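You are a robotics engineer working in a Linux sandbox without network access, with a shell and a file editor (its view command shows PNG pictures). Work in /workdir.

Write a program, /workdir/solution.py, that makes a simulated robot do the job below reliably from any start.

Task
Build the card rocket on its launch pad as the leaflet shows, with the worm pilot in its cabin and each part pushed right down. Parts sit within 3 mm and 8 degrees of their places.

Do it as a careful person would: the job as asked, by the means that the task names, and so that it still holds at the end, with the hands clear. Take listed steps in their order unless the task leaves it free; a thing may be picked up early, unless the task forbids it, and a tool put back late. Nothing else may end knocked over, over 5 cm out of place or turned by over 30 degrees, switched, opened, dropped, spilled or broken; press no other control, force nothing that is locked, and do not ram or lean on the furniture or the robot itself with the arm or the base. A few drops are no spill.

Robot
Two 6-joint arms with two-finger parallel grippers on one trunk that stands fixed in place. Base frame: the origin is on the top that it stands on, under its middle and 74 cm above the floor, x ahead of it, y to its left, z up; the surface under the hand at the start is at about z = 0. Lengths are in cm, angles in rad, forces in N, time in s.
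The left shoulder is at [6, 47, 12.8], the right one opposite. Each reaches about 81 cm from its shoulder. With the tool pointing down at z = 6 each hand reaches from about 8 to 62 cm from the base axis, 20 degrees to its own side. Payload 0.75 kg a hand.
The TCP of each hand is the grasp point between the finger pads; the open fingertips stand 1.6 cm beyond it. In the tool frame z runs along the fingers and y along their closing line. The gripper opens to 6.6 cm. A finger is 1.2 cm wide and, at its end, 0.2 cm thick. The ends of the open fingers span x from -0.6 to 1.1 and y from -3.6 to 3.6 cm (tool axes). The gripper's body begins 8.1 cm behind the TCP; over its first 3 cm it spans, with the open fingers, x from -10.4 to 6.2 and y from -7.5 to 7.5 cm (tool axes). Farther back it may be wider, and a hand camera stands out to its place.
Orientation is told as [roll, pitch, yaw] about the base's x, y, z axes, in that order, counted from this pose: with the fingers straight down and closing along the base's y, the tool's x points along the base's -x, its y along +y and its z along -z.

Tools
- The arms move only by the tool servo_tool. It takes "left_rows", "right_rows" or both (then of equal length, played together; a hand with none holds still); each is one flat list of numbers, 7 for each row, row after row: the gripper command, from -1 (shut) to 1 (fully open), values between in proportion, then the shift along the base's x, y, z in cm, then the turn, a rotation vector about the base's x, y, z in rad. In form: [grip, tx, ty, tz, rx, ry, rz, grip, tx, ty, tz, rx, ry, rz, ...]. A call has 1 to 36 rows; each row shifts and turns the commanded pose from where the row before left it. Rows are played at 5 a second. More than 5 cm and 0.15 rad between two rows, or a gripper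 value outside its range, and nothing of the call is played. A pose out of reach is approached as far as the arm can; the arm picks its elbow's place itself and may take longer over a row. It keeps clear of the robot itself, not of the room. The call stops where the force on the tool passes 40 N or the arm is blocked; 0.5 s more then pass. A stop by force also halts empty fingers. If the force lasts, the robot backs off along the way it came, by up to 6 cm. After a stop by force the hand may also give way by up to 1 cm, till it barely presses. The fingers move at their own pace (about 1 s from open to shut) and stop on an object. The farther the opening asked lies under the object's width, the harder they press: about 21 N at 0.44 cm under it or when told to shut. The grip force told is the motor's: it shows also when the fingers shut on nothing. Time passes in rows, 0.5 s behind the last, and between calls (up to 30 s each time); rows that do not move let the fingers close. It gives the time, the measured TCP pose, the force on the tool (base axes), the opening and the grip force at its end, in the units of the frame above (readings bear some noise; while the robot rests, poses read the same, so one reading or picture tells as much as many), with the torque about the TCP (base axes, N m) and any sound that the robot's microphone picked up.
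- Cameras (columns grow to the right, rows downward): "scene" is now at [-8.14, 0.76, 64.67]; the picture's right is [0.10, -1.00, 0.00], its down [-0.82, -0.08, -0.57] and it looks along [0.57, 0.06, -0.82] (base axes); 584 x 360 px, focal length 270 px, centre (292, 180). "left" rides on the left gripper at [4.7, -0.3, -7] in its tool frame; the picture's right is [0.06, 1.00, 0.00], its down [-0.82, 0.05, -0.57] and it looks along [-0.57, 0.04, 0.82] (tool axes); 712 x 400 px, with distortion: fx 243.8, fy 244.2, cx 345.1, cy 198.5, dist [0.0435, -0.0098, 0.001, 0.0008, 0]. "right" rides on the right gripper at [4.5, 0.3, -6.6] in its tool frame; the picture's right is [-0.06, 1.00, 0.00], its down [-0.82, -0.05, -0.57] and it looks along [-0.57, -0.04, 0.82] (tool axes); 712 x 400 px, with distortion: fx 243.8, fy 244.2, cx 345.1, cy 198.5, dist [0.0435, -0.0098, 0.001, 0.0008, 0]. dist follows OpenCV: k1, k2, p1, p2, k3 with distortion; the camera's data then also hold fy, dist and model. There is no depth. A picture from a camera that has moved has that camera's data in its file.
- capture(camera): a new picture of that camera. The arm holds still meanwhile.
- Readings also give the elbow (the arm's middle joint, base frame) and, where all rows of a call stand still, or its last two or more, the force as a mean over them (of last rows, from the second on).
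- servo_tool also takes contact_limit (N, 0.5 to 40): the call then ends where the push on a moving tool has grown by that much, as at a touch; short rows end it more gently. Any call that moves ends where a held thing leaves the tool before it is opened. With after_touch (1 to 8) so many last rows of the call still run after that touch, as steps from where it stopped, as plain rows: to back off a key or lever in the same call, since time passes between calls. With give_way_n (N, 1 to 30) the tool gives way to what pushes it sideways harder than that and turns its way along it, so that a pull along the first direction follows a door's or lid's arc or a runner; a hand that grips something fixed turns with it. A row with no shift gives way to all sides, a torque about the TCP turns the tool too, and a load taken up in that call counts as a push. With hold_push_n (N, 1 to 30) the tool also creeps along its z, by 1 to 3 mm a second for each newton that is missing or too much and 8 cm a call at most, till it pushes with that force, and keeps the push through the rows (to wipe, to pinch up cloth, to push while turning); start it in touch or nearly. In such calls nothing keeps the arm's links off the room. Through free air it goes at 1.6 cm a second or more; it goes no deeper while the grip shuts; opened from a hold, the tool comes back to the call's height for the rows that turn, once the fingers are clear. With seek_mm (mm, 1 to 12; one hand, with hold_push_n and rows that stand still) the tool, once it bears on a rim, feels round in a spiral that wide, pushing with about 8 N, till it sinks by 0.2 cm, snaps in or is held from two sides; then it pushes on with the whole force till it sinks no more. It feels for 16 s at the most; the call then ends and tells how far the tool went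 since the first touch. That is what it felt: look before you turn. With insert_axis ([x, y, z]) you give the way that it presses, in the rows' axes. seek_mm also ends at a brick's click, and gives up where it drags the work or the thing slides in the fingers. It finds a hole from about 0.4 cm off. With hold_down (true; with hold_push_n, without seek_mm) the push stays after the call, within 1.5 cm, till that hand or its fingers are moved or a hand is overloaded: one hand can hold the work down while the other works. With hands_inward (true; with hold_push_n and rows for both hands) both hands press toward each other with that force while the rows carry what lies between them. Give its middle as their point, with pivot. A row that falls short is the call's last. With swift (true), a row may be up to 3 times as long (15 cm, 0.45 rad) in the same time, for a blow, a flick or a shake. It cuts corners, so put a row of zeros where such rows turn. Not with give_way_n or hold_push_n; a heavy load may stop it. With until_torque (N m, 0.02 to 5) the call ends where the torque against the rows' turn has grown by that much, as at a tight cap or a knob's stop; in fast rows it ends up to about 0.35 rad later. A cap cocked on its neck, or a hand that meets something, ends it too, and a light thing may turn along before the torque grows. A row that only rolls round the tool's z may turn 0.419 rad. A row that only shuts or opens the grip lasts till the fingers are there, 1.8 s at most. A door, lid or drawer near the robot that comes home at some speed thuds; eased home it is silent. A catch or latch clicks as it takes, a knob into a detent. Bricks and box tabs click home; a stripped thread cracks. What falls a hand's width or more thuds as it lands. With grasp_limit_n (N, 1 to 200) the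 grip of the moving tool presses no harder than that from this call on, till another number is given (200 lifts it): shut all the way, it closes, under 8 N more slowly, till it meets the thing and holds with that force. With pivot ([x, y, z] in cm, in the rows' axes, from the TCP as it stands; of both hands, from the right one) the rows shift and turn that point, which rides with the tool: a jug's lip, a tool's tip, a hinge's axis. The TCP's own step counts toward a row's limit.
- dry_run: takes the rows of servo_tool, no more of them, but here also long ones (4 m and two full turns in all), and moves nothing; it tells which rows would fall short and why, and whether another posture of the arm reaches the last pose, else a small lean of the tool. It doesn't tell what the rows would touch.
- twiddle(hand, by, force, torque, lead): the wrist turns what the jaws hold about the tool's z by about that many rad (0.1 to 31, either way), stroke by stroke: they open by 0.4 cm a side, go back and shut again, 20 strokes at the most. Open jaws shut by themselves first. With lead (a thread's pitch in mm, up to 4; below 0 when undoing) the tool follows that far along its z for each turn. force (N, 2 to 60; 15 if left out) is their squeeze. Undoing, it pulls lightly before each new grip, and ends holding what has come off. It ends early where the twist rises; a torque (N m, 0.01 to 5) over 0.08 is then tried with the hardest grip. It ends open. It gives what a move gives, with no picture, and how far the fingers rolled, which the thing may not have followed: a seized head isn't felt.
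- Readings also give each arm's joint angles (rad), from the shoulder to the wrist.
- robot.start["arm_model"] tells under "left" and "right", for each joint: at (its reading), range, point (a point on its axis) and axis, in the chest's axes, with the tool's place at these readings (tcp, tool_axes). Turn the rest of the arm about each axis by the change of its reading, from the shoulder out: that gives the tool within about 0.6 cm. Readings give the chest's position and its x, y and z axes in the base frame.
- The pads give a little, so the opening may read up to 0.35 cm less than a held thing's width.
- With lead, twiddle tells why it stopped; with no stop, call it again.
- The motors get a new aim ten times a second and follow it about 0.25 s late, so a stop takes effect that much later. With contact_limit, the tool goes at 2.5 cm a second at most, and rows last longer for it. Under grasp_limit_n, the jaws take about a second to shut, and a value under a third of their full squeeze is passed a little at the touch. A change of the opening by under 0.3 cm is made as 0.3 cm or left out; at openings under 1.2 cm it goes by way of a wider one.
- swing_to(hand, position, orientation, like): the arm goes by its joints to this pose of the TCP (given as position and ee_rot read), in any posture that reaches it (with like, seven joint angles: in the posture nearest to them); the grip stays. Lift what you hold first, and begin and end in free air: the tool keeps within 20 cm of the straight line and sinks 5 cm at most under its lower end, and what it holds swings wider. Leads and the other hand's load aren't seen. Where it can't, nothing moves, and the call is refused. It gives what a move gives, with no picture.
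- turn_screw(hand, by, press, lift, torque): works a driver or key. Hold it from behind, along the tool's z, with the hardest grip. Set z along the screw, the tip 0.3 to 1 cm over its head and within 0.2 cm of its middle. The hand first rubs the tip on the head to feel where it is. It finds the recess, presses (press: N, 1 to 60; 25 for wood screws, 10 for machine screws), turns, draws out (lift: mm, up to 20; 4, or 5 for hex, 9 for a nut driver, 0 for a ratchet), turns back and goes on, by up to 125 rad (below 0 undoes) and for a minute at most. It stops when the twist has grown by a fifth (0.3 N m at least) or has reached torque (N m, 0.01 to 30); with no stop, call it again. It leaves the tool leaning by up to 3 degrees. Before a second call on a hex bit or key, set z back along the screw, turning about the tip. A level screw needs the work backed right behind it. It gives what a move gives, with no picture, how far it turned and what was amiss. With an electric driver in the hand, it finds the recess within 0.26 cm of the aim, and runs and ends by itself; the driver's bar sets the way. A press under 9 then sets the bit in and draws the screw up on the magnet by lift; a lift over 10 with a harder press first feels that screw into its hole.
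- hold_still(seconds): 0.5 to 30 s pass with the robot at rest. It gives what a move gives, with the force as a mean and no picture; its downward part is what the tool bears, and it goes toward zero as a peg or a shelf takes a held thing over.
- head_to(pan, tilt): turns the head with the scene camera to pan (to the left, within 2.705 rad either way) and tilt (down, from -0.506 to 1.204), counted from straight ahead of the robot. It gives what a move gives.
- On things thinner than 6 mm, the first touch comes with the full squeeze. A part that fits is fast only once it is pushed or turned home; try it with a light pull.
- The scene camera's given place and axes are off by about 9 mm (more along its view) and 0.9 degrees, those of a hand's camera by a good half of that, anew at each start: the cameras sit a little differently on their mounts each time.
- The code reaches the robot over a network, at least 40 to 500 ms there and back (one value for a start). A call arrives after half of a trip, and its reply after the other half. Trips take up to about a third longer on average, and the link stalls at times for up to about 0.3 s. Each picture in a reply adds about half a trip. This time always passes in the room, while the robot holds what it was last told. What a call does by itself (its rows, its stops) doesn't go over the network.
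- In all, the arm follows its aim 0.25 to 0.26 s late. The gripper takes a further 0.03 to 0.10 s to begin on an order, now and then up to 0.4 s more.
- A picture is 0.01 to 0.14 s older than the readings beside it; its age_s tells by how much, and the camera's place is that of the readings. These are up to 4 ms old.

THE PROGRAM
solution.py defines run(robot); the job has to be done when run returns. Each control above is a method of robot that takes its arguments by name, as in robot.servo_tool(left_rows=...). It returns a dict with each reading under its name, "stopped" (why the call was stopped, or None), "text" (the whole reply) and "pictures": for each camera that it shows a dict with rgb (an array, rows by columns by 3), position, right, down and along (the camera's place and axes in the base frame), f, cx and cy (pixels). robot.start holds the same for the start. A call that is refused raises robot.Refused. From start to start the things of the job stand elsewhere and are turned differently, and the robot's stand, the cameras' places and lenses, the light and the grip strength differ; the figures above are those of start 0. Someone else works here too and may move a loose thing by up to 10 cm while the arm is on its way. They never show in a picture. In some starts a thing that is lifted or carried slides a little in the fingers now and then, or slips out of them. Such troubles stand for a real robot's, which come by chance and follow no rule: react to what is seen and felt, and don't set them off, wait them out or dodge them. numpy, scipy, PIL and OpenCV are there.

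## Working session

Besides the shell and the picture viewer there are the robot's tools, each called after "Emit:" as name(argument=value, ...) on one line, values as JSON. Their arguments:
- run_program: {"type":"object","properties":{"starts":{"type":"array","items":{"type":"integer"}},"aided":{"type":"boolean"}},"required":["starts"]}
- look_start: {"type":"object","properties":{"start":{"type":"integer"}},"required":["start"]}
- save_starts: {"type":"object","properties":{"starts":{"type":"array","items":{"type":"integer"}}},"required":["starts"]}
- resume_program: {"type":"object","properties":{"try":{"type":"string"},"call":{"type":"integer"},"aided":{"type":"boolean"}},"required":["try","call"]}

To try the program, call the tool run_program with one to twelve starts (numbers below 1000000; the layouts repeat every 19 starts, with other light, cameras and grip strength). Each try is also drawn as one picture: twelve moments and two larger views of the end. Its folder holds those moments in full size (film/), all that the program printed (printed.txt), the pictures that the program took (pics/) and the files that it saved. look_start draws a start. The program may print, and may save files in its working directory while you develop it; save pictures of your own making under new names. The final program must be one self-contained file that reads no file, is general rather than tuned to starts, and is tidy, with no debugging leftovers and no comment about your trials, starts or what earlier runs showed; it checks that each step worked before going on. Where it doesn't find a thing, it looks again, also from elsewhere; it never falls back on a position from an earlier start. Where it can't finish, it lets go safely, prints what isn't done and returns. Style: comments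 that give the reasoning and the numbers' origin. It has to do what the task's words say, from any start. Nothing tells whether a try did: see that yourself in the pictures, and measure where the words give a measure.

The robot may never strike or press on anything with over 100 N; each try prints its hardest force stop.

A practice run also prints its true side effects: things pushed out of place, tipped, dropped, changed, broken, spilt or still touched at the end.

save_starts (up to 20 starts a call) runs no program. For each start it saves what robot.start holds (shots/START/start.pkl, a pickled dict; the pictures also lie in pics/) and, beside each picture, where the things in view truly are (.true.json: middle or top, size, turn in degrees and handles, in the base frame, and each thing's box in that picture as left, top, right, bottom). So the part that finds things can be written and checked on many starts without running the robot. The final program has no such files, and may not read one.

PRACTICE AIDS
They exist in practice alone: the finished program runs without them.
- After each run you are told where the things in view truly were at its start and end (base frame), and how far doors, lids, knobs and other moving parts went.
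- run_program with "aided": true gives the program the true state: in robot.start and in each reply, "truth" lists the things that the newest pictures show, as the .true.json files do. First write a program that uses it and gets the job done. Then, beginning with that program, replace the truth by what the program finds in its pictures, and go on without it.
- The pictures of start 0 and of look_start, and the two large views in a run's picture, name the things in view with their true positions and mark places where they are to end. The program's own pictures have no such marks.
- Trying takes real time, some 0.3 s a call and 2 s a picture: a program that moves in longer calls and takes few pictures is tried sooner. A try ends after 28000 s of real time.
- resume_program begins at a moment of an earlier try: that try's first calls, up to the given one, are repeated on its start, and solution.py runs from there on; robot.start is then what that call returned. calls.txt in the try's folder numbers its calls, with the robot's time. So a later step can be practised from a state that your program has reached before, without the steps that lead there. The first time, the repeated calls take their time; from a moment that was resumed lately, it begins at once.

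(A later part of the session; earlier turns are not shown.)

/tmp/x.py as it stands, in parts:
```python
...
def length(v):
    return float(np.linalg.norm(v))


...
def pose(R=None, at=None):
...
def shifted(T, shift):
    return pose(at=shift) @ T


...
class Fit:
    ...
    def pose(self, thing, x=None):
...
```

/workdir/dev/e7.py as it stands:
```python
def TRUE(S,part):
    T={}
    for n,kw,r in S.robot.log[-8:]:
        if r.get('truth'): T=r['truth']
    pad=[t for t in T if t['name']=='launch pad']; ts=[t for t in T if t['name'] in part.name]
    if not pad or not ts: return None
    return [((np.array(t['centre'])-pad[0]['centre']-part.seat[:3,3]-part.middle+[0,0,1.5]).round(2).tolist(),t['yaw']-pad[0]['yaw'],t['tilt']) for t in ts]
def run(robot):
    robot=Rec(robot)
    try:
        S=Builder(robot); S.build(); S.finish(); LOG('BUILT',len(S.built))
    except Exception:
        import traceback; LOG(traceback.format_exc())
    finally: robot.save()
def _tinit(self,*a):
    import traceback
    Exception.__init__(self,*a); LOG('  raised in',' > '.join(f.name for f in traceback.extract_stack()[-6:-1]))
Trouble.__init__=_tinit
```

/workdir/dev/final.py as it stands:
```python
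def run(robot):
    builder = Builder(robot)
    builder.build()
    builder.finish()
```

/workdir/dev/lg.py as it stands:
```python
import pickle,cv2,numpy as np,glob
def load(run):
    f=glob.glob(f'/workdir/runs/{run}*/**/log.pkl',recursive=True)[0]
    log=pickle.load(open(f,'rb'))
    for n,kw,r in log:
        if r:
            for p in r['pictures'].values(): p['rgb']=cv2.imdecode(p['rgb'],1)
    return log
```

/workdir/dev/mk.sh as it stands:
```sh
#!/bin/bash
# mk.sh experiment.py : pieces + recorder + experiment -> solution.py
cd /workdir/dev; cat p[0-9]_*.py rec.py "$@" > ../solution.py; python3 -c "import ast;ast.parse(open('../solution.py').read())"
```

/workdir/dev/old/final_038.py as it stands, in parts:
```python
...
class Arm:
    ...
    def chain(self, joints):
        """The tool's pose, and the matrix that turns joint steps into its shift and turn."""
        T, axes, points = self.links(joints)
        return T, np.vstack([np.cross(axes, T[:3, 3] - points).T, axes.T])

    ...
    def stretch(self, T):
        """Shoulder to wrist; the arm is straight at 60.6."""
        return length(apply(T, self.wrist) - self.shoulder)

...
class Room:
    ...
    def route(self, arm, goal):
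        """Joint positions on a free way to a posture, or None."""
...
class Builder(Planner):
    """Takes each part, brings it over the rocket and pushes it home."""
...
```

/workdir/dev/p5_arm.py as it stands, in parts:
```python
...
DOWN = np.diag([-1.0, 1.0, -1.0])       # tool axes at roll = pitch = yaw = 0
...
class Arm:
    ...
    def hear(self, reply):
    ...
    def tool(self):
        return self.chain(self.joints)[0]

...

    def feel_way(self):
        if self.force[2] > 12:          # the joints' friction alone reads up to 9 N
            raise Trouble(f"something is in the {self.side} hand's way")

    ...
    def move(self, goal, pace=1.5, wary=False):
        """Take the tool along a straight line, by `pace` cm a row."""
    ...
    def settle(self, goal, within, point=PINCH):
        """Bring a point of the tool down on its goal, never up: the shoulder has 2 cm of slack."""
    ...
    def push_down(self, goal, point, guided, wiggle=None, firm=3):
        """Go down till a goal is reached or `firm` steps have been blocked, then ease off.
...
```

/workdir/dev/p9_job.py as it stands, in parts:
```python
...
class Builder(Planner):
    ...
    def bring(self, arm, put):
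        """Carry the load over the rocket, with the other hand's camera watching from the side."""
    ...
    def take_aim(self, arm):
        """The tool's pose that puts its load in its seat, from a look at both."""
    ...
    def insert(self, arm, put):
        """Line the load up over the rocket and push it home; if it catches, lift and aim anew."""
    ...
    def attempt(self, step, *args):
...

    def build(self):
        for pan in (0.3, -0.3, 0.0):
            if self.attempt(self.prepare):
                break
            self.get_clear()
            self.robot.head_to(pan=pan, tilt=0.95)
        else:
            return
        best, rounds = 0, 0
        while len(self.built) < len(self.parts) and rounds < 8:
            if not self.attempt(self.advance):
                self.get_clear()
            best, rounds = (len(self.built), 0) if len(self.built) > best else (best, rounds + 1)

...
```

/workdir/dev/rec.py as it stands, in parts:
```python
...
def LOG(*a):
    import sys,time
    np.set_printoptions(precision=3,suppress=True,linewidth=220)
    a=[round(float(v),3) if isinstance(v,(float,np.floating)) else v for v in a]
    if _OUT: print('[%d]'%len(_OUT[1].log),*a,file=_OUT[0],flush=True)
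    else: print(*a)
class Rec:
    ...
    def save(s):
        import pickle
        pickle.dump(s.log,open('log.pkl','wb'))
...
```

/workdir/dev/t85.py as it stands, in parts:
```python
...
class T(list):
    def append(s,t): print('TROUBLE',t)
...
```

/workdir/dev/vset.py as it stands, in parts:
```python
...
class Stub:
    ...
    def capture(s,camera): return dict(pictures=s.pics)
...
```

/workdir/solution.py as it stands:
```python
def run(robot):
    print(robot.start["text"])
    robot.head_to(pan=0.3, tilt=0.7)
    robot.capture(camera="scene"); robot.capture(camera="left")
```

```bash
cd /workdir; cp dev/old/final_038.py solution.py; ls runs/043_start19009/pics; cat > dev/t102.py <<'E'
exec(open('/workdir/dev/kit.py').read())
for s in sys.argv[1:]:
    st=pickle.load(open(f'/workdir/shots/{s}/start.pkl','rb'))
    class R:
        start=st
        class Refused(Exception): pass
    S=Builder(R)
    print(s,st['left_joint angles'],st['left_position'],st['left_ee_rot'],st['right_joint angles'])
    for a in S.arms[:1]:
        print(a.limits.T, a.parked, a.stretch(a.tool))
        P=S.route(a,a.parked)
        for q in [a.joints]+P: print(q,a.chain(q)[0][:3,3],round(a.stretch(a.chain(q)[0]),2))
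E
python3 dev/t102.py 19009
```

```text
004_scene.json
004_scene.png
005_left.json
005_left.png
19009 [1.117, 0.881, 0.0, 0.194, 0.002, 2.101, 1.115] [29.07, -0.33, 21.55] [0.032, 0.016, -0.002] [0.515, -0.138, 0.0, 1.644, 0.0, 1.648, 0.513]
[[-3.054 -1.815  0.035 -3.054 -1.833 -3.054]
 [ 3.054  1.222  3.107  3.054  2.199  3.054]] [ 0.57  -0.388  1.924  0.     1.507 -0.001] 60.58514371326102
[1.117 0.882 0.194 0.002 2.101 1.115] [29.068 -0.328 21.55 ] 60.59
[1.092 0.824 0.273 0.002 2.074 1.064] [30.023  0.674 22.522] 60.54
[1.067 0.766 0.352 0.002 2.047 1.013] [30.895  1.779 23.435] 60.4
[1.042 0.709 0.43  0.001 2.02  0.963] [31.678  2.982 24.285] 60.17
[1.017 0.651 0.509 0.001 1.993 0.912] [32.37   4.274 25.067] 59.84
[0.993 0.593 0.587 0.001 1.966 0.861] [32.965  5.646 25.777] 59.43
[0.968 0.536 0.666 0.001 1.939 0.811] [33.46   7.091 26.412] 58.92
[0.943 0.478 0.745 0.001 1.912 0.76 ] [33.854  8.599 26.966] 58.32
[0.918 0.42  0.823 0.001 1.885 0.709] [34.144 10.162 27.438] 57.63
[0.893 0.362 0.902 0.001 1.858 0.658] [34.329 11.77  27.822] 56.85
[0.868 0.305 0.98  0.001 1.831 0.608] [34.409 13.416 28.117] 55.98
[0.843 0.247 1.059 0.001 1.804 0.557] [34.385 15.089 28.32 ] 55.03
[0.819 0.189 1.138 0.001 1.777 0.506] [34.257 16.78  28.428] 53.99
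[0.794 0.132 1.216 0.001 1.75  0.456] [34.028 18.481 28.44 ] 52.87
[0.769 0.074 1.295 0.001 1.723 0.405] [33.699 20.183 28.352] 51.67
[0.744 0.016 1.373 0.001 1.696 0.354] [33.274 21.878 28.165] 50.38
[ 0.719 -0.042  1.452  0.001  1.669  0.304] [32.757 23.557 27.877] 49.02
[ 0.694 -0.099  1.531  0.     1.642  0.253] [32.152 25.213 27.486] 47.59
[ 0.669 -0.157  1.609  0.     1.615  0.202] [31.464 26.837 26.993] 46.08
[ 0.645 -0.215  1.688  0.     1.588  0.151] [30.699 28.424 26.398] 44.5
[ 0.62  -0.272  1.766  0.     1.561  0.101] [29.862 29.966 25.7  ] 42.85
[ 0.595 -0.33   1.845  0.     1.534  0.05 ] [28.96  31.458 24.9  ] 41.13
[ 0.57  -0.388  1.924  0.     1.507 -0.001] [28.    32.893 24.   ] 39.35
```

Emit:
save_starts(starts=[20909,22809,24709,26609,28509,30409,32309,34209,3809,11409])

```text
shots/20909: start.pkl, pics/000_scene.true.json, pics/000_right.true.json, pics/000_left.true.json
shots/22809: start.pkl, pics/000_scene.true.json, pics/000_right.true.json, pics/000_left.true.json
shots/24709: start.pkl, pics/000_scene.true.json, pics/000_right.true.json, pics/000_left.true.json
shots/26609: start.pkl, pics/000_scene.true.json, pics/000_right.true.json, pics/000_left.true.json
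shots/28509: start.pkl, pics/000_scene.true.json, pics/000_right.true.json, pics/000_left.true.json
shots/30409: start.pkl, pics/000_scene.true.json, pics/000_right.true.json, pics/000_left.true.json
shots/32309: start.pkl, pics/000_scene.true.json, pics/000_right.true.json, pics/000_left.true.json
shots/34209: start.pkl, pics/000_scene.true.json, pics/000_right.true.json, pics/000_left.true.json
shots/3809: start.pkl, pics/000_scene.true.json, pics/000_right.true.json, pics/000_left.true.json
shots/11409: start.pkl, pics/000_scene.true.json, pics/000_right.true.json, pics/000_left.true.json
```

```bash
cd /workdir; python3 - <<'E'
import pickle,glob,os
for s in sorted(map(int,os.listdir('shots'))):
    st=pickle.load(open(f'shots/{s}/start.pkl','rb'))
    print(s,s%19,st['left_joint angles'],st['left_position'],'|',st['right_joint angles'],st['right_position'])
E
```

```text
0 0 [0.915, 0.354, 0.0, 1.082, 0.0, 1.719, 0.915] [33.73, 11.01, 22.94] | [0.883, 0.164, 0.0, 1.354, 0.0, 1.635, 0.88] [31.75, -15.71, 22.99]
1 1 [0.955, 0.583, 0.0, 0.707, 0.0, 1.868, 0.953] [34.92, 6.23, 22.92] | [0.696, 0.082, 0.0, 1.459, 0.002, 1.613, 0.695] [35.24, -22.48, 23.12]
2 2 [0.946, 0.522, 0.0, 0.813, 0.0, 1.82, 0.944] [34.67, 7.27, 22.87] | [0.873, 0.094, 0.0, 1.367, 0.0, 1.691, 0.871] [30.71, -17.62, 25.42]
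3 3 [1.101, 0.641, 0.0, 0.607, 0.0, 1.908, 1.101] [28.98, 1.64, 22.89] | [0.471, -0.197, 0.0, 1.463, 0.0, 1.883, 0.469] [31.37, -34.06, 32.42]
4 4 [0.949, 0.545, 0.0, 0.773, 0.0, 1.838, 0.948] [34.79, 6.85, 22.92] | [0.641, -0.112, 0.0, 1.304, -0.002, 1.962, 0.639] [30.23, -28.96, 34.41]
5 5 [0.929, 0.431, 0.0, 0.958, 0.0, 1.766, 0.929] [34.24, 9.22, 23.01] | [0.902, 0.274, 0.0, 1.197, -0.002, 1.682, 0.899] [32.99, -12.9, 23.05]
6 6 [0.942, 0.51, 0.0, 0.834, 0.002, 1.812, 0.941] [34.63, 7.51, 22.83] | [0.88, 0.173, 0.0, 1.236, 0.002, 1.745, 0.878] [31.72, -15.85, 26.25]
7 7 [0.003, -0.066, 0.0, 1.546, -0.003, 1.672, 0.002] [39.65, 46.95, 25.89] | [0.325, -0.059, 0.0, 1.52, -0.002, 1.689, 0.323] [38.03, -36.23, 26.43]
8 8 [1.054, 0.323, 0.0, 0.967, 0.0, 1.862, 1.052] [27.65, 8.95, 27.67] | [0.874, 0.152, 0.0, 1.175, 0.0, 1.826, 0.871] [31.17, -16.8, 28.86]
9 9 [0.977, 0.827, 0.0, 0.255, 0.002, 2.075, 0.976] [35.25, 3.63, 22.85] | [0.675, -0.002, 0.0, 1.477, 0.0, 1.681, 0.674] [33.68, -24.81, 25.73]
10 10 [0.918, 0.367, 0.0, 1.065, 0.0, 1.726, 0.916] [33.8, 10.72, 22.93] | [0.867, 0.101, 0.0, 1.232, 0.002, 1.82, 0.864] [30.47, -18.08, 29.14]
11 11 [0.929, 0.424, 0.0, 0.97, 0.0, 1.759, 0.929] [34.2, 9.32, 22.96] | [0.876, 0.129, 0.0, 1.401, 0.0, 1.623, 0.874] [31.27, -16.64, 23.03]
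12 12 [0.939, 0.487, 0.0, 0.874, 0.0, 1.798, 0.937] [34.55, 8.05, 22.85] | [0.532, 0.056, 0.0, 1.494, -0.002, 1.602, 0.529] [38.23, -28.07, 23.08]
13 13 [0.937, 0.471, 0.0, 0.899, 0.0, 1.785, 0.935] [34.45, 8.28, 22.86] | [0.86, 0.033, 0.0, 1.25, 0.0, 1.871, 0.857] [29.16, -20.06, 31.1]
14 14 [0.892, 0.232, 0.0, 1.262, 0.002, 1.66, 0.89] [32.58, 14.03, 23.0] | [0.895, 0.239, 0.0, 1.253, 0.0, 1.663, 0.892] [32.61, -13.83, 22.9]
15 15 [0.958, 0.6, 0.0, 0.679, 0.0, 1.876, 0.956] [34.94, 5.89, 22.87] | [0.686, 0.038, 0.0, 1.426, -0.002, 1.686, 0.682] [34.42, -23.74, 25.78]
16 16 [0.935, 0.469, 0.0, 0.897, 0.0, 1.789, 0.935] [34.48, 8.39, 22.96] | [0.859, 0.035, 0.0, 1.299, 0.002, 1.817, 0.857] [29.5, -19.7, 29.67]
17 17 [0.908, 0.312, 0.0, 1.141, 0.0, 1.702, 0.906] [33.34, 12.0, 23.1] | [0.908, 0.309, 0.0, 1.147, -0.002, 1.698, 0.906] [33.33, -12.06, 23.03]
18 18 [1.061, 0.393, 0.0, 0.838, 0.0, 1.922, 1.059] [27.98, 7.71, 28.27] | [0.874, 0.14, 0.0, 1.227, 0.0, 1.784, 0.871] [31.18, -16.83, 27.76]
3809 9 [1.103, 0.656, 0.0, 0.579, 0.002, 1.922, 1.101] [28.98, 1.42, 22.86] | [0.634, -0.138, 0.0, 1.293, 0.0, 1.997, 0.632] [29.36, -29.88, 35.48]
11409 9 [0.969, 0.684, 0.0, 0.529, 0.002, 1.944, 0.965] [35.11, 4.66, 22.85] | [0.646, -0.105, 0.0, 1.344, -0.002, 1.913, 0.641] [30.75, -28.4, 33.07]
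19009 9 [1.117, 0.881, 0.0, 0.194, 0.002, 2.101, 1.115] [29.07, -0.33, 21.55] | [0.515, -0.138, 0.0, 1.644, 0.0, 1.648, 0.513] [33.4, -31.47, 25.32]
20909 9 [1.108, 0.696, 0.0, 0.504, 0.002, 1.955, 1.107] [29.0, 0.92, 22.83] | [0.471, -0.131, 0.0, 1.602, 0.0, 1.681, 0.469] [34.18, -32.64, 26.27]
22809 9 [0.965, 0.663, 0.0, 0.567, 0.002, 1.927, 0.963] [35.07, 4.94, 22.81] | [0.319, -0.077, 0.0, 1.431, 0.0, 1.798, 0.318] [37.1, -36.7, 29.62]
24709 9 [0.97, 0.721, 0.0, 0.463, 0.002, 1.974, 0.969] [35.17, 4.28, 22.8] | [0.853, -0.047, 0.0, 1.316, 0.0, 1.881, 0.85] [27.69, -22.11, 31.97]
26609 9 [0.963, 0.649, 0.0, 0.59, 0.002, 1.916, 0.962] [35.06, 5.11, 22.89] | [0.216, -0.065, 0.0, 1.56, 0.0, 1.658, 0.215] [38.9, -39.72, 25.38]
28509 9 [1.105, 0.663, 0.0, 0.567, 0.002, 1.927, 1.103] [28.98, 1.32, 22.83] | [0.52, 0.045, 0.0, 1.51, 0.0, 1.599, 0.517] [38.2, -28.62, 23.01]
30409 9 [1.105, 0.66, 0.0, 0.572, 0.002, 1.923, 1.101] [28.96, 1.36, 22.83] | [0.641, -0.112, 0.0, 1.309, 0.0, 1.957, 0.639] [30.29, -28.91, 34.24]
32309 9 [0.958, 0.606, 0.0, 0.668, 0.002, 1.883, 0.956] [34.93, 5.77, 22.85] | [0.168, -0.021, 0.0, 1.398, 0.0, 1.777, 0.166] [40.07, -41.21, 28.67]
34209 9 [0.955, 0.578, 0.0, 0.719, 0.002, 1.857, 0.951] [34.86, 6.19, 22.87] | [0.675, 0.005, 0.0, 1.421, 0.0, 1.726, 0.674] [33.74, -24.75, 27.12]
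```

```bash
cd /workdir/dev; python3 - <<'E'
s=open('p5_arm.py').read()
old='''    def feel_way(self):
'''
new='''    def bend_elbow(self):
        """Rows may bend a straight elbow the wrong way, so it is first bent by the joints."""
        if self.read[2] < 0.45:         # it is straight at 0.2
            # The shoulder and wrist make up for it, so that the tool only rises by 2 cm.
            joints = self.read + (0.7 - self.read[2]) * np.array([0, -0.6, 1, 0, -0.4, 0])
            T = self.chain(joints)[0]
            self.hear(self.robot.swing_to(
                hand=self.side, position=T[:3, 3].tolist(), like=np.insert(joints, 2, 0).tolist(),
                orientation=Rotation.from_matrix(T[:3, :3] @ DOWN).as_euler("xyz").tolist()))
            LOG('bent', joints, self.read, gap(T, self.tool))

    def feel_way(self):
'''
assert old in s; open('p5_arm.py','w').write(s.replace(old,new))
s=open('p9_job.py').read()
old='''    def build(self):
'''
new='''    def build(self):
        for arm in self.arms:
            self.attempt(arm.bend_elbow)
'''
assert old in s; open('p9_job.py','w').write(s.replace(old,new))
E
cat > e12.py <<'E'
# experiment: only the start of the job
def run(robot):
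    robot=Rec(robot)
    try:
        S=Builder(robot)
        for arm in S.arms:
            LOG(arm.side,arm.read,arm.tool[:3,3]); S.attempt(arm.bend_elbow); LOG(arm.side,arm.read,arm.tool[:3,3])
            S.attempt(S.park,arm); LOG('parked',arm.read-arm.parked)
        LOG('prepared',S.attempt(S.prepare))
    finally: robot.save()
E
./mk.sh e7.py e12.py
cd ..; python3 - <<'E'
import os
for s in ('19015',):
    P=sorted(f[:-4] for f in os.listdir(f'runs/042_start{s}/pics') if f.endswith('png') and not f.startswith('000'))
    L=[l.split() for l in open(f'runs/042_start{s}/calls.txt')]
    it=iter(P); t=0; out=[]
    for w in L:
        out.append('%s:%s'%(w[0],next(it)) if w[3]=='capture' else '%.1f'%(float(w[1])-t)); t=float(w[1])
    print(' '.join(out[-175:]))
E
```

```text
257:294_left 2.5 2.2 260:297_right 261:298_left 3.5 3.1 264:302_scene 1.6 3.5 267:305_right 5.5 269:307_right 5.3 271:309_right 4.5 1.9 274:313_right 1.4 1.0 1.0 1.0 1.0 1.0 1.0 1.2 1.0 1.0 1.0 2.8 1.8 288:327_right 5.1 290:330_right 1.6 3.7 293:333_right 294:334_left 4.1 1.0 1.0 1.0 1.0 1.0 1.0 302:342_right 303:343_left 5.3 2.2 306:347_right 307:348_left 5.5 3.4 310:351_scene 1.6 3.1 313:354_left 4.8 315:356_left 2.4 3.1 318:359_left 1.3 1.0 1.0 1.0 1.0 0.9 1.0 1.0 1.2 1.0 1.0 1.0 1.0 1.0 1.0 1.0 2.6 1.7 337:379_left 5.7 339:381_left 1.9 2.6 342:384_left 343:385_right 5.3 1.0 1.0 1.0 1.0 349:392_left 350:393_right 4.2 1.0 1.0 1.1 1.0 1.0 3.5 1.0 1.0 1.0 1.1 1.0 1.0 3.6 1.0 1.0 1.0 1.0 1.0 1.0 1.0 372:416_left 373:417_right 3.1 2.1 376:420_left 377:421_right 4.0 2.6 380:424_scene 1.5 4.5 383:427_right 6.0 385:429_right 2.1 2.2 388:432_right 1.3 1.0 1.0 1.0 1.0 1.0 0.9 1.0 1.0 1.0 1.0 2.8 1.8 402:447_right 6.8 404:449_right 1.5 3.5 407:452_right 408:453_left 1.7 1.0 1.0 1.0 413:458_right 414:459_left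 1.7 1.0 1.0 1.0 1.0 1.0 1.0 1.0 1.0 424:469_right 425:470_left 2.7 2.2 428:474_right 429:475_left 4.1 4.4
```

Emit:
run_program(starts=[19009,9], aided=true)

```text
start 19009: the program ran to its end; ended at 67 s after 35 calls; force stops 0; side effects: none; picture: runs/046_start19009/film.png
truly, at the start (base frame, cm): launch pad middle [31.9, -7.8, 2.4], turned -95.0 degrees; fin card middle [19.1, 1.3, 3.6], turned -95.0 degrees; fin card middle [17.8, -14.7, 3.6], turned -95.0 degrees; slit tube middle [26.7, 12.8, 4.5], turned 53.0 degrees; cabin deck middle [16.6, -26.6, 2.7], turned -114.0 degrees; worm pilot middle [25.2, -32.9, 1.1], turned 175.0 degrees; cabin tube middle [37.5, 12.3, 4.1], turned 5.0 degrees; nose cone middle [34.7, -24.6, 4.2], turned 0.0 degrees; rocket project board middle [39.4, -8.4, 1.2], turned -95.0 degrees; rocket leaflet middle [55.2, -9.6, 14.2], turned -95.0 degrees
truly, at the end (base frame, cm): launch pad middle [31.9, -7.8, 2.4], turned -95.0 degrees; fin card middle [19.1, 1.3, 3.6], turned -95.0 degrees; fin card middle [17.8, -14.7, 3.6], turned -95.0 degrees; slit tube middle [26.7, 12.8, 4.5], turned 53.0 degrees; cabin deck middle [16.6, -26.6, 2.7], turned -114.0 degrees; worm pilot middle [25.2, -32.9, 1.1], turned 175.0 degrees; cabin tube middle [37.5, 12.3, 4.1], turned 5.0 degrees; nose cone middle [34.7, -24.6, 4.2], turned 0.0 degrees; rocket project board middle [39.4, -8.4, 1.2], turned -95.0 degrees; blue tape gun middle [26.4, 62.7, 2.9], turned 5.0 degrees; rocket leaflet middle [55.2, -9.6, 14.2], turned -95.0 degrees

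start 9: the program ran to its end; ended at 64 s after 35 calls; force stops 0; side effects: none; picture: runs/046_start9/film.png
truly, at the start (base frame, cm): launch pad middle [31.9, -7.8, 2.4], turned -95.0 degrees; fin card middle [19.1, 1.3, 3.6], turned -95.0 degrees; fin card middle [17.8, -14.7, 3.6], turned -95.0 degrees; slit tube middle [26.7, 12.8, 4.5], turned 53.0 degrees; cabin deck middle [16.6, -26.6, 2.7], turned -114.0 degrees; worm pilot middle [25.2, -32.9, 1.1], turned 175.0 degrees; cabin tube middle [37.5, 12.3, 4.1], turned 5.0 degrees; nose cone middle [34.7, -24.6, 4.2], turned 0.0 degrees; rocket project board middle [39.4, -8.4, 1.2], turned -95.0 degrees; rocket leaflet middle [55.2, -9.6, 14.2], turned -95.0 degrees
truly, at the end (base frame, cm): launch pad middle [31.9, -7.8, 2.4], turned -95.0 degrees; fin card middle [19.1, 1.3, 3.6], turned -95.0 degrees; fin card middle [17.8, -14.7, 3.6], turned -95.0 degrees; slit tube middle [26.7, 12.8, 4.5], turned 53.0 degrees; cabin deck middle [16.6, -26.6, 2.7], turned -114.0 degrees; worm pilot middle [25.2, -32.9, 1.1], turned 175.0 degrees; cabin tube middle [37.5, 12.3, 4.1], turned 5.0 degrees; nose cone middle [34.7, -24.6, 4.2], turned 0.0 degrees; rocket project board middle [39.4, -8.4, 1.2], turned -95.0 degrees; blue tape gun middle [26.4, 62.7, 2.9], turned 5.0 degrees; rocket leaflet middle [55.2, -9.6, 14.2], turned -95.0 degrees
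```

```bash
cd /workdir; for s in 19009 9; do grep -v "sight\|spot\|there" runs/046_start$s/out.txt | cut -c1-200; done
python3 - <<'E'
import os,glob
# wiggles (3.3-3.9 s servo calls between 1 s ones) in the cabin's push of each unaided run
for d in sorted(glob.glob('runs/03[08]_*')+glob.glob('runs/042_*')):
    L=[l.split() for l in open(d+'/calls.txt')]
    t=[float(w[1]) for w in L]; dt=[0]+[b-a for a,b in zip(t,t[1:])]
    segs=[];cur=[]
    for w,x in zip(L,dt):
        if w[3]=='capture':
            if cur: segs.append(cur)
            cur=[]
        else: cur.append(x)
    W=[sum(1 for k in range(1,len(s)-1) if s[k]>s[k-1]+2 and s[k]>s[k+1]+2 and abs(s[k]-s[k-1]-2.6)<0.35) for s in segs]
    print(d[5:],W[-16:])
E
```

```text
[1] left [1.117 0.882 0.194 0.002 2.101 1.115] [29.068 -0.328 21.55 ]
[2] bent [1.117 0.579 0.7   0.002 1.899 1.115] [1.117 0.627 0.697 0.004 1.903 1.114] [ 0.133 -0.392 -2.322  0.044  0.024 -0.001]
[2] left [1.117 0.627 0.697 0.004 1.903 1.114] [27.781  2.185 21.021]
[3] parked [-0.052 -0.011 -0.058  0.044  0.061 -0.048]
[3] right [ 0.516 -0.137  1.643  0.001  1.648  0.513] [ 33.397 -31.474  25.318]
[3] right [ 0.516 -0.137  1.643  0.001  1.648  0.513] [ 33.397 -31.474  25.318]
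[4] parked [-0.005 -0.004 -0.008  0.004  0.007 -0.002]
[4] fingers left 0.968 [ 0.226 -0.23   0.026 -0.    -0.007 -0.002]
[4] fingers right 0.973 [-0.05   0.378 -0.505 -0.005 -0.004  0.003]
[35] calib 14 [0.064 0.067 0.118 0.004 0.006 0.005] [0.029 0.036 0.042 0.002 0.003 0.002]
[35] offsets [ 1.705  0.12   0.221 -4.042  0.148  0.096] [ 1.133 -0.065  0.582 -1.966 -0.274  3.159]
[35] head 0.982 0.731 [-0.77  -0.578  1.448  0.005 -0.001  0.   ]
[36] grain [119.309  14.966  51.935  15.004]
[36] prepared True
[1] left [0.977 0.827 0.255 0.002 2.075 0.976] [35.25   3.629 22.851]
[2] bent [0.977 0.56  0.7   0.002 1.897 0.976] [0.977 0.608 0.692 0.002 1.899 0.975] [ 0.319 -0.46  -2.129  0.034  0.023 -0.   ]
[2] left [0.977 0.608 0.692 0.002 1.899 0.975] [33.86   5.697 22.135]
[3] parked [-0.036 -0.012 -0.049  0.033  0.054 -0.032]
[3] right [ 0.676 -0.002  1.477 -0.     1.681  0.674] [ 33.683 -24.811  25.732]
[3] right [ 0.676 -0.002  1.477 -0.     1.681  0.674] [ 33.683 -24.811  25.732]
[4] parked [-0.003 -0.004 -0.01   0.01   0.011 -0.003]
[4] fingers left 0.974 [ 0.259 -0.161  0.386 -0.012  0.006 -0.006]
[4] fingers right 0.981 [-0.326  0.045 -0.739 -0.001  0.003  0.003]
[35] calib 14 [0.082 0.138 0.168 0.006 0.009 0.006] [0.041 0.061 0.06  0.002 0.004 0.003]
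[35] offsets [ 1.564  0.255  0.119 -4.09   0.175  0.073] [ 1.109 -0.068  0.537 -1.971 -0.261  3.218]
[35] head 0.959 0.738 [-0.964  0.098  0.363 -0.001  0.005  0.013]
[36] grain [ 14.606 124.763  14.152  49.813]
[36] prepared True
030_start3800 [0, 0, 0, 0, 0, 0, 0, 0, 0, 0, 0, 0, 0, 0, 0, 0]
030_start3802 [0, 0, 0, 0, 2, 0, 0, 0, 0, 0, 0, 0, 0, 0, 0, 0]
030_start3805 [0, 0, 0, 0, 2, 0, 0, 0, 0, 0, 0, 0, 0, 0, 0, 0]
030_start3807 [0, 0, 0, 0, 0, 0, 0, 0, 0, 0, 0, 0, 0, 0, 0, 0]
030_start3808 [0, 0, 0, 0, 0, 1, 0, 0, 0, 0, 0, 0, 0, 0, 0, 0]
030_start3809 [0, 0, 0, 0, 0, 0, 0, 0, 0, 0, 0, 0, 0, 0, 0, 0]
030_start3811 [0, 0, 0, 0, 2, 0, 0, 0, 0, 0, 0, 0, 0, 0, 2, 0]
030_start3812 [0, 0, 0, 0, 0, 0, 0, 0, 0, 0, 0, 0, 0, 0, 0, 0]
030_start3814 [0, 0, 0, 0, 0, 0, 0, 0, 0, 0, 0, 0, 0, 0, 0, 0]
030_start3817 [0, 0, 0, 0, 0, 0, 0, 0, 0, 0, 0, 0, 0, 0, 0, 0]
038_start19000 [0, 0, 0, 2, 0, 0, 0, 0, 0, 0, 0, 0, 0, 0, 0, 0]
038_start19001 [0, 0, 0, 0, 2, 0, 0, 0, 0, 0, 0, 0, 0, 0, 0, 0]
038_start19003 [0, 0, 0, 0, 0, 0, 0, 0, 0, 0, 0, 0, 0, 0, 0, 0]
038_start19005 [0, 0, 0, 0, 2, 0, 0, 0, 0, 0, 0, 0, 0, 0, 0, 0]
038_start19008 [0, 0, 0, 0, 1, 0, 0, 0, 0, 0, 0, 0, 0, 0, 0, 0]
038_start19010 [0, 0, 0, 0, 2, 0, 0, 0, 0, 0, 0, 0, 0, 0, 0, 0]
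038_start19012 [0, 0, 0, 0, 2, 0, 0, 0, 0, 0, 0, 0, 0, 0, 0, 0]
038_start19013 [0, 0, 0, 0, 2, 0, 0, 0, 0, 0, 0, 0, 0, 0, 0, 0]
038_start19016 [0, 0, 0, 0, 0, 0, 0, 0, 0, 0, 0, 0, 0, 0, 0, 0]
038_start19017 [0, 0, 0, 0, 0, 0, 0, 0, 0, 0, 0, 0, 0, 0, 0, 0]
042_start19002 [0, 0, 0, 0, 1, 0, 0, 0, 0, 0, 0, 0, 0, 0, 0, 0]
042_start19004 [0, 0, 0, 0, 0, 0, 0, 0, 0, 0, 0, 0, 0, 0, 0, 0]
042_start19006 [0, 0, 0, 2, 0, 0, 0, 0, 0, 0, 0, 0, 0, 0, 0, 0]
042_start19007 [0, 0, 0, 0, 1, 0, 0, 0, 0, 0, 0, 0, 0, 0, 0, 0]
042_start19009 [0, 0, 0, 0, 1, 0, 0, 0, 0, 0, 0, 0, 0, 0, 0, 0]
042_start19011 [0, 0, 0, 0, 2, 0, 0, 0, 0, 0, 0, 0, 0, 0, 0, 0]
042_start19014 [0, 0, 0, 1, 0, 0, 0, 0, 0, 0, 0, 0, 0, 0, 0, 0]
042_start19015 [0, 0, 0, 0, 2, 0, 0, 0, 0, 0, 0, 0, 0, 0, 0, 0]
042_start19018 [0, 0, 0, 0, 0, 0, 0, 0, 0, 0, 0, 0, 0, 0, 0, 0]
042_start20913 [0, 0, 0, 0, 0, 0, 0, 0, 0, 0, 0, 0, 0, 0, 0, 0]
```

```bash
cd /workdir/dev; grep -n "cabin tube" -B2 -A6 p3_parts.py | head -50; cat > e13.py <<'E'
# experiment: seat the cabin many times, with several kinds of wiggle
_insert=Builder.insert
class Done(BaseException): pass
def _many(self,arm,put):
    part=arm.load[0]
    if part.paint!=WHITE: return _insert(self,arm,put)
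    self.bring(arm,put)
    x,y,_=(self.pad.pose@part.seat)[:3,:3].T
    real=arm.wiggle
    for trial in range(28):
        kind='ABCD'[trial%4]; count=[0]
        def wig(a,b,t):
            count[0]+=1
            if kind=='B': return real((x,y)[count[0]%2]*.25,0,0)
            return real(a,b,t)
        arm.wiggle=wig
        w={'A':(.25*x,.25*y,0),'B':(x,y,0),'C':(.13*x,.13*y,0),'D':None}[kind]
        for looks in range(6):
            goal=self.take_aim(arm); foot=arm.load[1][:3,3]
            miss,askew=arm.miss(goal,foot),length(gap(arm.tool,goal)[3:])
            if -miss[2]>part.touch+1.4 or length(miss[:2])>0.15 or askew>0.025+0.004*looks:
                arm.settle(shifted(goal,(part.touch+0.8)*Z),0.06,foot)
            else: break
        LOG('TRIAL',kind)
        arm.push_down(goal,foot,min(part.touch-0.3,2.1),w)
        LOG('END',kind,count[0])
        arm.move(shifted(arm.tool,(part.touch+1.6+arm.miss(goal,foot)[2])*Z),0.6)
    raise Done
Builder.insert=_many
_run=run
def run(robot):
    try: _run(robot)
    except Done: pass
E
./mk.sh e7.py e13.py
```

```text
125-        Part("worm pilot", GREEN, worm, 2 * math.pi, eyes=eyes,
126-             seat=9.1, yaw=quarter, touch=1.1, pinch=2.5, width=2.0),
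127:        Part("cabin tube", WHITE, cabin, quarter, marks=quartered(window, WHITE, ANY),
128-             seat=9.1, yaw=0, touch=1.1, pinch=5.4, width=4.8),
129-        Part("nose cone", RED, cone, 0,
130-             seat=14.3, yaw=0, touch=1.2, pinch=2.0, width=4.8)]
131-
132-
133-MAT_SHAPE = Shape(block(np.r_[-MAT_HALF, 0], np.r_[MAT_HALF, MAT_TOP], MAT))
```

Emit:
run_program(starts=[19013,19015,19000,19005], aided=true)

```text
start 19013: the program ran to its end; ended at 1505 s after 1112 calls; force stops 0; side effects: rocket cabin is still touched; picture: runs/047_start19013/film.png
truly, at the start (base frame, cm): launch pad middle [31.0, -7.3, 2.4], turned -93.0 degrees; fin card middle [17.9, 1.4, 3.6], turned -93.0 degrees; fin card middle [17.1, -14.6, 3.6], turned -93.0 degrees; slit tube middle [22.5, 12.2, 4.5], turned 99.0 degrees; cabin deck middle [39.6, -26.3, 2.7], turned -3.0 degrees; worm pilot middle [25.3, -32.6, 1.1], turned 164.0 degrees; cabin tube middle [39.3, 17.7, 3.6], turned -18.0 degrees; nose cone middle [29.6, -24.2, 4.2], turned -93.0 degrees; rocket project board middle [38.5, -7.7, 1.2], turned -93.0 degrees; rocket leaflet middle [54.3, -8.5, 14.2], turned -93.0 degrees
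truly, at the end (base frame, cm): launch pad middle [31.0, -7.5, 2.4], turned -93.0 degrees; fin card middle [31.0, -7.4, 5.4], turned -93.0 degrees; fin card middle [31.0, -7.5, 5.4], turned 177.0 degrees; slit tube middle [31.0, -7.4, 8.4], turned 87.0 degrees; cabin deck middle [31.0, -7.5, 14.4], turned 25.0 degrees; worm pilot middle [31.1, -7.4, 17.5], turned -92.0 degrees; cabin tube middle [31.1, -7.5, 18.3], turned -94.0 degrees; nose cone middle [29.6, -24.2, 4.2], turned -93.0 degrees; rocket project board middle [38.5, -7.7, 1.2], turned -93.0 degrees; rocket leaflet middle [54.3, -8.5, 14.2], turned -93.0 degrees

start 19015: the program ran to its end; ended at 1234 s after 1026 calls; force stops 0; side effects: rocket cabin is still touched; picture: runs/047_start19015/film.png
truly, at the start (base frame, cm): launch pad middle [33.0, -8.6, 2.4], turned -93.0 degrees; fin card middle [19.9, 0.0, 3.6], turned -93.0 degrees; fin card middle [19.2, -16.0, 3.6], turned -93.0 degrees; slit tube middle [19.0, 18.5, 3.6], turned -49.0 degrees; cabin deck middle [13.8, -20.2, 2.7], turned -165.0 degrees; worm pilot middle [29.3, -29.1, 3.4], turned -116.0 degrees; cabin tube middle [40.8, 19.8, 3.2], turned 136.0 degrees; nose cone middle [21.3, -30.4, 4.2], turned 74.0 degrees; rocket project board middle [40.5, -9.0, 1.2], turned -93.0 degrees; rocket leaflet middle [56.3, -9.7, 14.2], turned -93.0 degrees
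truly, at the end (base frame, cm): launch pad middle [33.1, -8.6, 2.4], turned -92.0 degrees; fin card middle [33.1, -8.6, 5.4], turned -92.0 degrees; fin card middle [33.1, -8.6, 5.4], turned 178.0 degrees; slit tube middle [33.1, -8.5, 8.4], turned -92.0 degrees; cabin deck middle [33.1, -8.4, 14.2], turned -136.0 degrees; worm pilot middle [33.2, -8.3, 17.4], turned -89.0 degrees; cabin tube middle [33.1, -8.4, 18.1], turned 87.0 degrees; nose cone middle [21.3, -30.4, 4.2], turned 74.0 degrees; rocket project board middle [40.5, -9.0, 1.2], turned -93.0 degrees; rocket leaflet middle [56.3, -9.7, 14.2], turned -93.0 degrees

start 19000: the program ran to its end; ended at 1224 s after 977 calls; force stops 0; side effects: rocket cabin is still touched; picture: runs/047_start19000/film.png
truly, at the start (base frame, cm): launch pad middle [33.6, -0.2, 2.4], turned -89.0 degrees; fin card middle [20.0, 7.6, 3.6], turned -89.0 degrees; fin card middle [20.3, -8.4, 3.6], turned -89.0 degrees; slit tube middle [29.0, 25.3, 4.0], turned 72.0 degrees; cabin deck middle [43.2, -14.9, 2.7], turned -12.0 degrees; worm pilot middle [23.5, -16.3, 3.4], turned -116.0 degrees; cabin tube middle [37.4, 16.4, 4.1], turned 19.0 degrees; nose cone middle [32.4, -21.4, 4.2], turned -157.0 degrees; rocket project board middle [41.1, -0.1, 1.2], turned -89.0 degrees; rocket leaflet middle [57.0, 0.2, 14.2], turned -89.0 degrees
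truly, at the end (base frame, cm): launch pad middle [33.7, -0.3, 2.4], turned -89.0 degrees; fin card middle [33.8, -0.4, 5.4], turned -89.0 degrees; fin card middle [33.8, -0.4, 5.4], turned -179.0 degrees; slit tube middle [33.8, -0.4, 8.4], turned 91.0 degrees; cabin deck middle [33.6, -0.5, 14.8], turned 19.0 degrees; worm pilot middle [33.7, -0.5, 18.0], turned -88.0 degrees; cabin tube middle [33.6, -0.5, 18.7], turned 1.0 degrees; nose cone middle [32.4, -21.4, 4.2], turned -157.0 degrees; rocket project board middle [41.1, -0.1, 1.2], turned -89.0 degrees; rocket leaflet middle [57.0, 0.2, 14.2], turned -89.0 degrees

start 19005: the program ran to its end; ended at 1045 s after 1049 calls; force stops 0; side effects: rocket cabin is still touched; picture: runs/047_start19005/film.png
truly, at the start (base frame, cm): launch pad middle [37.5, -2.4, 2.4], turned 160.0 degrees; fin card middle [24.2, 9.4, 3.6], turned -96.0 degrees; fin card middle [22.6, -6.5, 3.6], turned -96.0 degrees; slit tube middle [46.0, 21.8, 4.5], turned 55.0 degrees; cabin deck middle [21.5, -17.3, 2.7], turned -79.0 degrees; worm pilot middle [32.6, -16.6, 3.4], turned -76.0 degrees; cabin tube middle [24.5, 21.4, 4.1], turned -114.0 degrees; nose cone middle [42.3, -20.7, 4.2], turned 144.0 degrees; rocket project board middle [44.3, -0.6, 1.2], turned -96.0 degrees; rocket leaflet middle [60.1, -2.1, 14.2], turned -96.0 degrees
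truly, at the end (base frame, cm): launch pad middle [37.5, -2.4, 2.4], turned 160.0 degrees; fin card middle [37.5, -2.5, 5.4], turned -20.0 degrees; fin card middle [37.5, -2.4, 5.4], turned -110.0 degrees; slit tube middle [37.5, -2.4, 8.4], turned 70.0 degrees; cabin deck middle [37.5, -3.1, 14.9], turned -14.0 degrees; worm pilot middle [37.3, -2.7, 18.0], turned 160.0 degrees; cabin tube middle [37.3, -2.7, 18.8], turned -111.0 degrees; nose cone middle [42.3, -20.7, 4.2], turned 144.0 degrees; rocket project board middle [44.3, -0.6, 1.2], turned -96.0 degrees; rocket leaflet middle [60.1, -2.1, 14.2], turned -96.0 degrees
Setback: the right arm stopped (stopped in row 7 (right hand): the held thing left the tool; the commanded pose is now the measured one).
Setback: the cabin deck has slipped out of the fingers.
```

```bash
cd /workdir; cat > dev/t103.py <<'E'
import glob,pickle,numpy as np,sys
for d in sorted(glob.glob('/workdir/runs/%s*'%sys.argv[1])):
    log=pickle.load(open(d+'/log.pkl','rb'))
    cur={};T=[]
    for n,kw,r in log:
        for t in r.get('truth',[]): cur[t['name']]=t
        T.append(dict(cur))
    out=[]
    for l in open(d+'/out.txt'):
        w=l.split()
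        if len(w)>2 and w[1]=='TRIAL': a=int(w[0][1:-1])-1
        if len(w)>2 and w[1]=='END':
            b=int(w[0][1:-1])-1
            f=lambda i,k:T[i][k]['yaw']
            out.append('%s%s dk%.1f h%.1f w%+d d%+d'%(w[2],w[3],T[a]['cabin deck']['centre'][2]-12.3,T[b]['cabin tube']['centre'][2]-16.2,f(b,'worm pilot')-f(a,'worm pilot'),f(b,'cabin deck')-f(a,'cabin deck')))
    print(d[14:]); print(' | '.join(out))
E
python3 dev/t103.py 047
```

```text
047_start19000
A2 dk0.0 h0.0 w+0 d+1 | B0 dk2.0 h0.0 w+0 d+0 | C0 dk2.0 h0.0 w+0 d+0 | D0 dk2.5 h0.0 w+0 d-1 | A0 dk2.5 h0.0 w+0 d+0 | B0 dk1.6 h0.0 w+0 d+0 | C0 dk2.2 h0.0 w+0 d+0 | D0 dk2.5 h0.0 w+0 d+1 | A0 dk1.9 h0.0 w+0 d+0 | B0 dk2.0 h0.0 w+0 d+1 | C0 dk2.0 h0.0 w+1 d+0 | D0 dk2.0 h1.3 w+0 d+0 | A0 dk1.6 h-0.1 w+1 d+0 | B0 dk2.0 h0.0 w+0 d+0 | C0 dk1.9 h0.0 w+0 d+0 | D0 dk2.0 h1.3 w+0 d+0 | A0 dk1.9 h0.0 w+0 d+1 | B0 dk2.0 h0.0 w+0 d+0 | C0 dk2.2 h0.0 w+1 d+0 | D0 dk2.5 h0.0 w+1 d+0 | A0 dk2.0 h0.0 w+0 d+0 | B0 dk1.9 h0.0 w+1 d+1 | C0 dk2.0 h0.0 w+0 d+0 | D0 dk2.0 h0.0 w+0 d+0 | A2 dk2.0 h1.3 w+0 d+1 | B0 dk2.1 h0.0 w+1 d+0 | C0 dk2.4 h0.0 w+0 d+0 | D0 dk1.8 h0.0 w+0 d+0
047_start19005
A0 dk0.0 h0.0 w+0 d+0 | B0 dk2.0 h-0.1 w+0 d+0 | C0 dk1.7 h0.0 w+0 d+0 | D0 dk1.6 h-0.1 w+1 d+0 | A0 dk2.5 h0.0 w+0 d+0 | B0 dk2.0 h0.0 w+1 d+0 | C0 dk2.5 h0.0 w+0 d+0 | D0 dk1.9 h0.0 w+1 d+0 | A0 dk2.2 h0.0 w-1 d+0 | B1 dk1.5 h0.0 w+0 d+0 | C0 dk2.1 h0.0 w+1 d+0 | D0 dk2.0 h1.2 w+0 d+1 | A0 dk1.9 h0.0 w+0 d+1 | B2 dk2.1 h1.2 w-1 d-1 | C0 dk1.6 h0.0 w+1 d+1 | D0 dk2.5 h0.0 w+1 d+0 | A0 dk2.1 h0.0 w+0 d+0 | B0 dk2.4 h0.0 w+1 d+0 | C0 dk2.1 h0.0 w+0 d+0 | D0 dk1.9 h0.0 w+0 d+0 | A0 dk1.8 h0.0 w+1 d+0 | B0 dk2.0 h0.0 w+0 d+1 | C0 dk2.4 h0.0 w+1 d+0 | D0 dk2.4 h0.0 w+0 d+0 | A0 dk2.1 h0.0 w-1 d-1 | B0 dk2.0 h0.0 w-1 d-1 | C0 dk1.8 h0.0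 w+0 d+0 | D0 dk2.4 h1.2 w+1 d+1
047_start19013
A1 dk0.0 h0.0 w-1 d-1 | B0 dk1.2 h0.0 w-1 d+0 | C0 dk1.7 h-0.1 w-1 d-1 | D0 dk2.0 h0.0 w+0 d+0 | A0 dk1.9 h-0.1 w+0 d+0 | B0 dk2.3 h0.0 w-1 d+0 | C0 dk2.6 h-0.1 w-1 d-1 | D0 dk2.0 h-0.1 w-1 d-1 | A0 dk1.7 h-0.1 w-1 d+0 | B0 dk2.1 h-0.1 w+0 d-1 | C0 dk2.4 h-0.1 w+0 d-1 | D0 dk2.0 h0.0 w-1 d+0 | A0 dk1.8 h-0.1 w-1 d+0 | B0 dk1.7 h-0.1 w-1 d-1 | C0 dk2.2 h0.0 w-1 d+0 | D0 dk1.9 h0.0 w-1 d-1 | A1 dk1.9 h-0.1 w-1 d-1 | B0 dk1.9 h0.0 w+0 d-1 | C0 dk1.8 h-0.1 w-1 d-1 | D0 dk1.9 h0.0 w-1 d-1 | A0 dk2.1 h-0.1 w-1 d-1 | B0 dk2.1 h0.0 w+0 d+0 | C2 dk2.1 h1.3 w-1 d-1 | D0 dk1.6 h-0.1 w+0 d+0 | A1 dk2.5 h-0.1 w-1 d+0 | B0 dk2.2 h-0.1 w-1 d+0 | C0 dk2.1 h0.0 w+0 d+0 | D0 dk1.6 h-0.1 w-1 d-1
047_start19015
A1 dk0.0 h0.0 w-1 d+0 | B0 dk0.9 h0.0 w+0 d+0 | C0 dk2.4 h0.0 w-1 d+0 | D0 dk2.3 h0.0 w-1 d-1 | A0 dk2.0 h0.0 w+0 d+0 | B0 dk1.6 h0.0 w+0 d+0 | C0 dk1.9 h0.0 w+0 d+0 | D0 dk1.8 h0.0 w+0 d+0 | A0 dk1.6 h0.0 w+0 d+0 | B0 dk1.5 h0.0 w+0 d-1 | C0 dk1.9 h0.0 w+0 d+0 | D0 dk1.9 h0.0 w+0 d+0 | A0 dk1.6 h0.0 w+0 d+0 | B0 dk1.9 h0.0 w-1 d+0 | C0 dk2.5 h0.0 w+0 d+0 | D0 dk1.8 h0.0 w-1 d+0 | A0 dk2.3 h0.0 w+0 d+0 | B0 dk2.3 h0.0 w+0 d-1 | C0 dk2.1 h0.0 w+0 d+0 | D0 dk1.8 h0.0 w+0 d+0 | A0 dk1.7 h0.0 w+0 d+0 | B0 dk1.5 h0.0 w+0 d+0 | C0 dk2.0 h0.0 w+0 d-1 | D0 dk1.6 h0.0 w+0 d+1 | A0 dk2.0 h0.0 w+0 d-1 | B0 dk2.1 h0.0 w+0 d-1 | C0 dk2.2 h0.0 w-1 d+0 | D0 dk2.3 h0.0 w+0 d+0
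```

```bash
cd /workdir; cat > solution.py <<'E'
def run(robot):
    print(robot.start["left_wrist_force"], robot.start["left_position"], robot.start["left_ee_rot"])
    r = robot.capture(camera="left"); s = robot.capture(camera="right")
    print({t["name"]: (t["centre"], t["yaw"], t["tilt"]) for x in (r, s) for t in x["truth"] if t["name"] in ("worm pilot", "cabin deck", "slit tube", "cabin tube")})
E
sed -n '350,377p' runs/042_start19015/calls.txt | tr '\n' ';'
```

```text
350 529.8 s capture;351 534.0 s servo_tool;352 535.0 s servo_tool;353 536.0 s servo_tool;354 537.1 s servo_tool;355 538.1 s servo_tool;356 539.1 s servo_tool;357 542.6 s servo_tool;358 543.6 s servo_tool;359 544.6 s servo_tool;360 545.6 s servo_tool;361 546.7 s servo_tool;362 547.7 s servo_tool;363 548.7 s servo_tool;364 552.3 s servo_tool;365 553.3 s servo_tool;366 554.3 s servo_tool;367 555.3 s servo_tool;368 556.3 s servo_tool;369 557.3 s servo_tool;370 558.3 s servo_tool;371 559.3 s servo_tool;372 559.5 s capture;373 560.0 s capture;374 563.1 s servo_tool;375 565.2 s servo_tool;376 565.5 s capture;377 566.0 s capture;
```

Emit:
resume_program(try="038_start19013", call=504, aided=true)

```text
start 19013: the program ran to its end; ended at 815 s after 2 calls; force stops 0; side effects: rocket cabin is still touched; picture: runs/048_start19013/film.png
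truly, at the start (base frame, cm): launch pad middle [31.0, -7.3, 2.4], turned -93.0 degrees; fin card middle [17.9, 1.4, 3.6], turned -93.0 degrees; fin card middle [17.1, -14.6, 3.6], turned -93.0 degrees; slit tube middle [22.5, 12.2, 4.5], turned 99.0 degrees; cabin deck middle [39.6, -26.3, 2.7], turned -3.0 degrees; worm pilot middle [25.3, -32.6, 1.1], turned 164.0 degrees; cabin tube middle [39.3, 17.7, 3.6], turned -18.0 degrees; nose cone middle [29.6, -24.2, 4.2], turned -93.0 degrees; rocket project board middle [38.5, -7.7, 1.2], turned -93.0 degrees; rocket leaflet middle [54.3, -8.5, 14.2], turned -93.0 degrees
truly, at the end (base frame, cm): launch pad middle [31.0, -7.2, 2.4], turned -94.0 degrees; fin card middle [31.0, -7.2, 5.4], turned -94.0 degrees; fin card middle [31.0, -7.2, 5.4], turned 176.0 degrees; slit tube middle [31.0, -7.2, 8.4], turned 86.0 degrees; cabin deck middle [31.0, -7.1, 12.8], turned -1.0 degrees; worm pilot middle [31.1, -6.9, 15.9], turned -92.0 degrees; cabin tube middle [31.0, -6.9, 17.5], turned -95.0 degrees; nose cone middle [29.6, -24.2, 4.2], turned -93.0 degrees; rocket project board middle [38.5, -7.7, 1.2], turned -93.0 degrees; rocket leaflet middle [54.3, -8.5, 14.2], turned -93.0 degrees
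[2.4, -9.8, 3.1] [30.84, -6.21, 20.82] [-0.024, -0.604, -0.876]
{'slit tube': ([31.0, -7.2, 8.4], 86.0, 0), 'cabin deck': ([31.0, -7.1, 12.8], -1.0, 3), 'worm pilot': ([31.1, -6.9, 15.9], -92.0, 3), 'cabin tube': ([31.0, -6.9, 17.5], -95.0, 2)}
```

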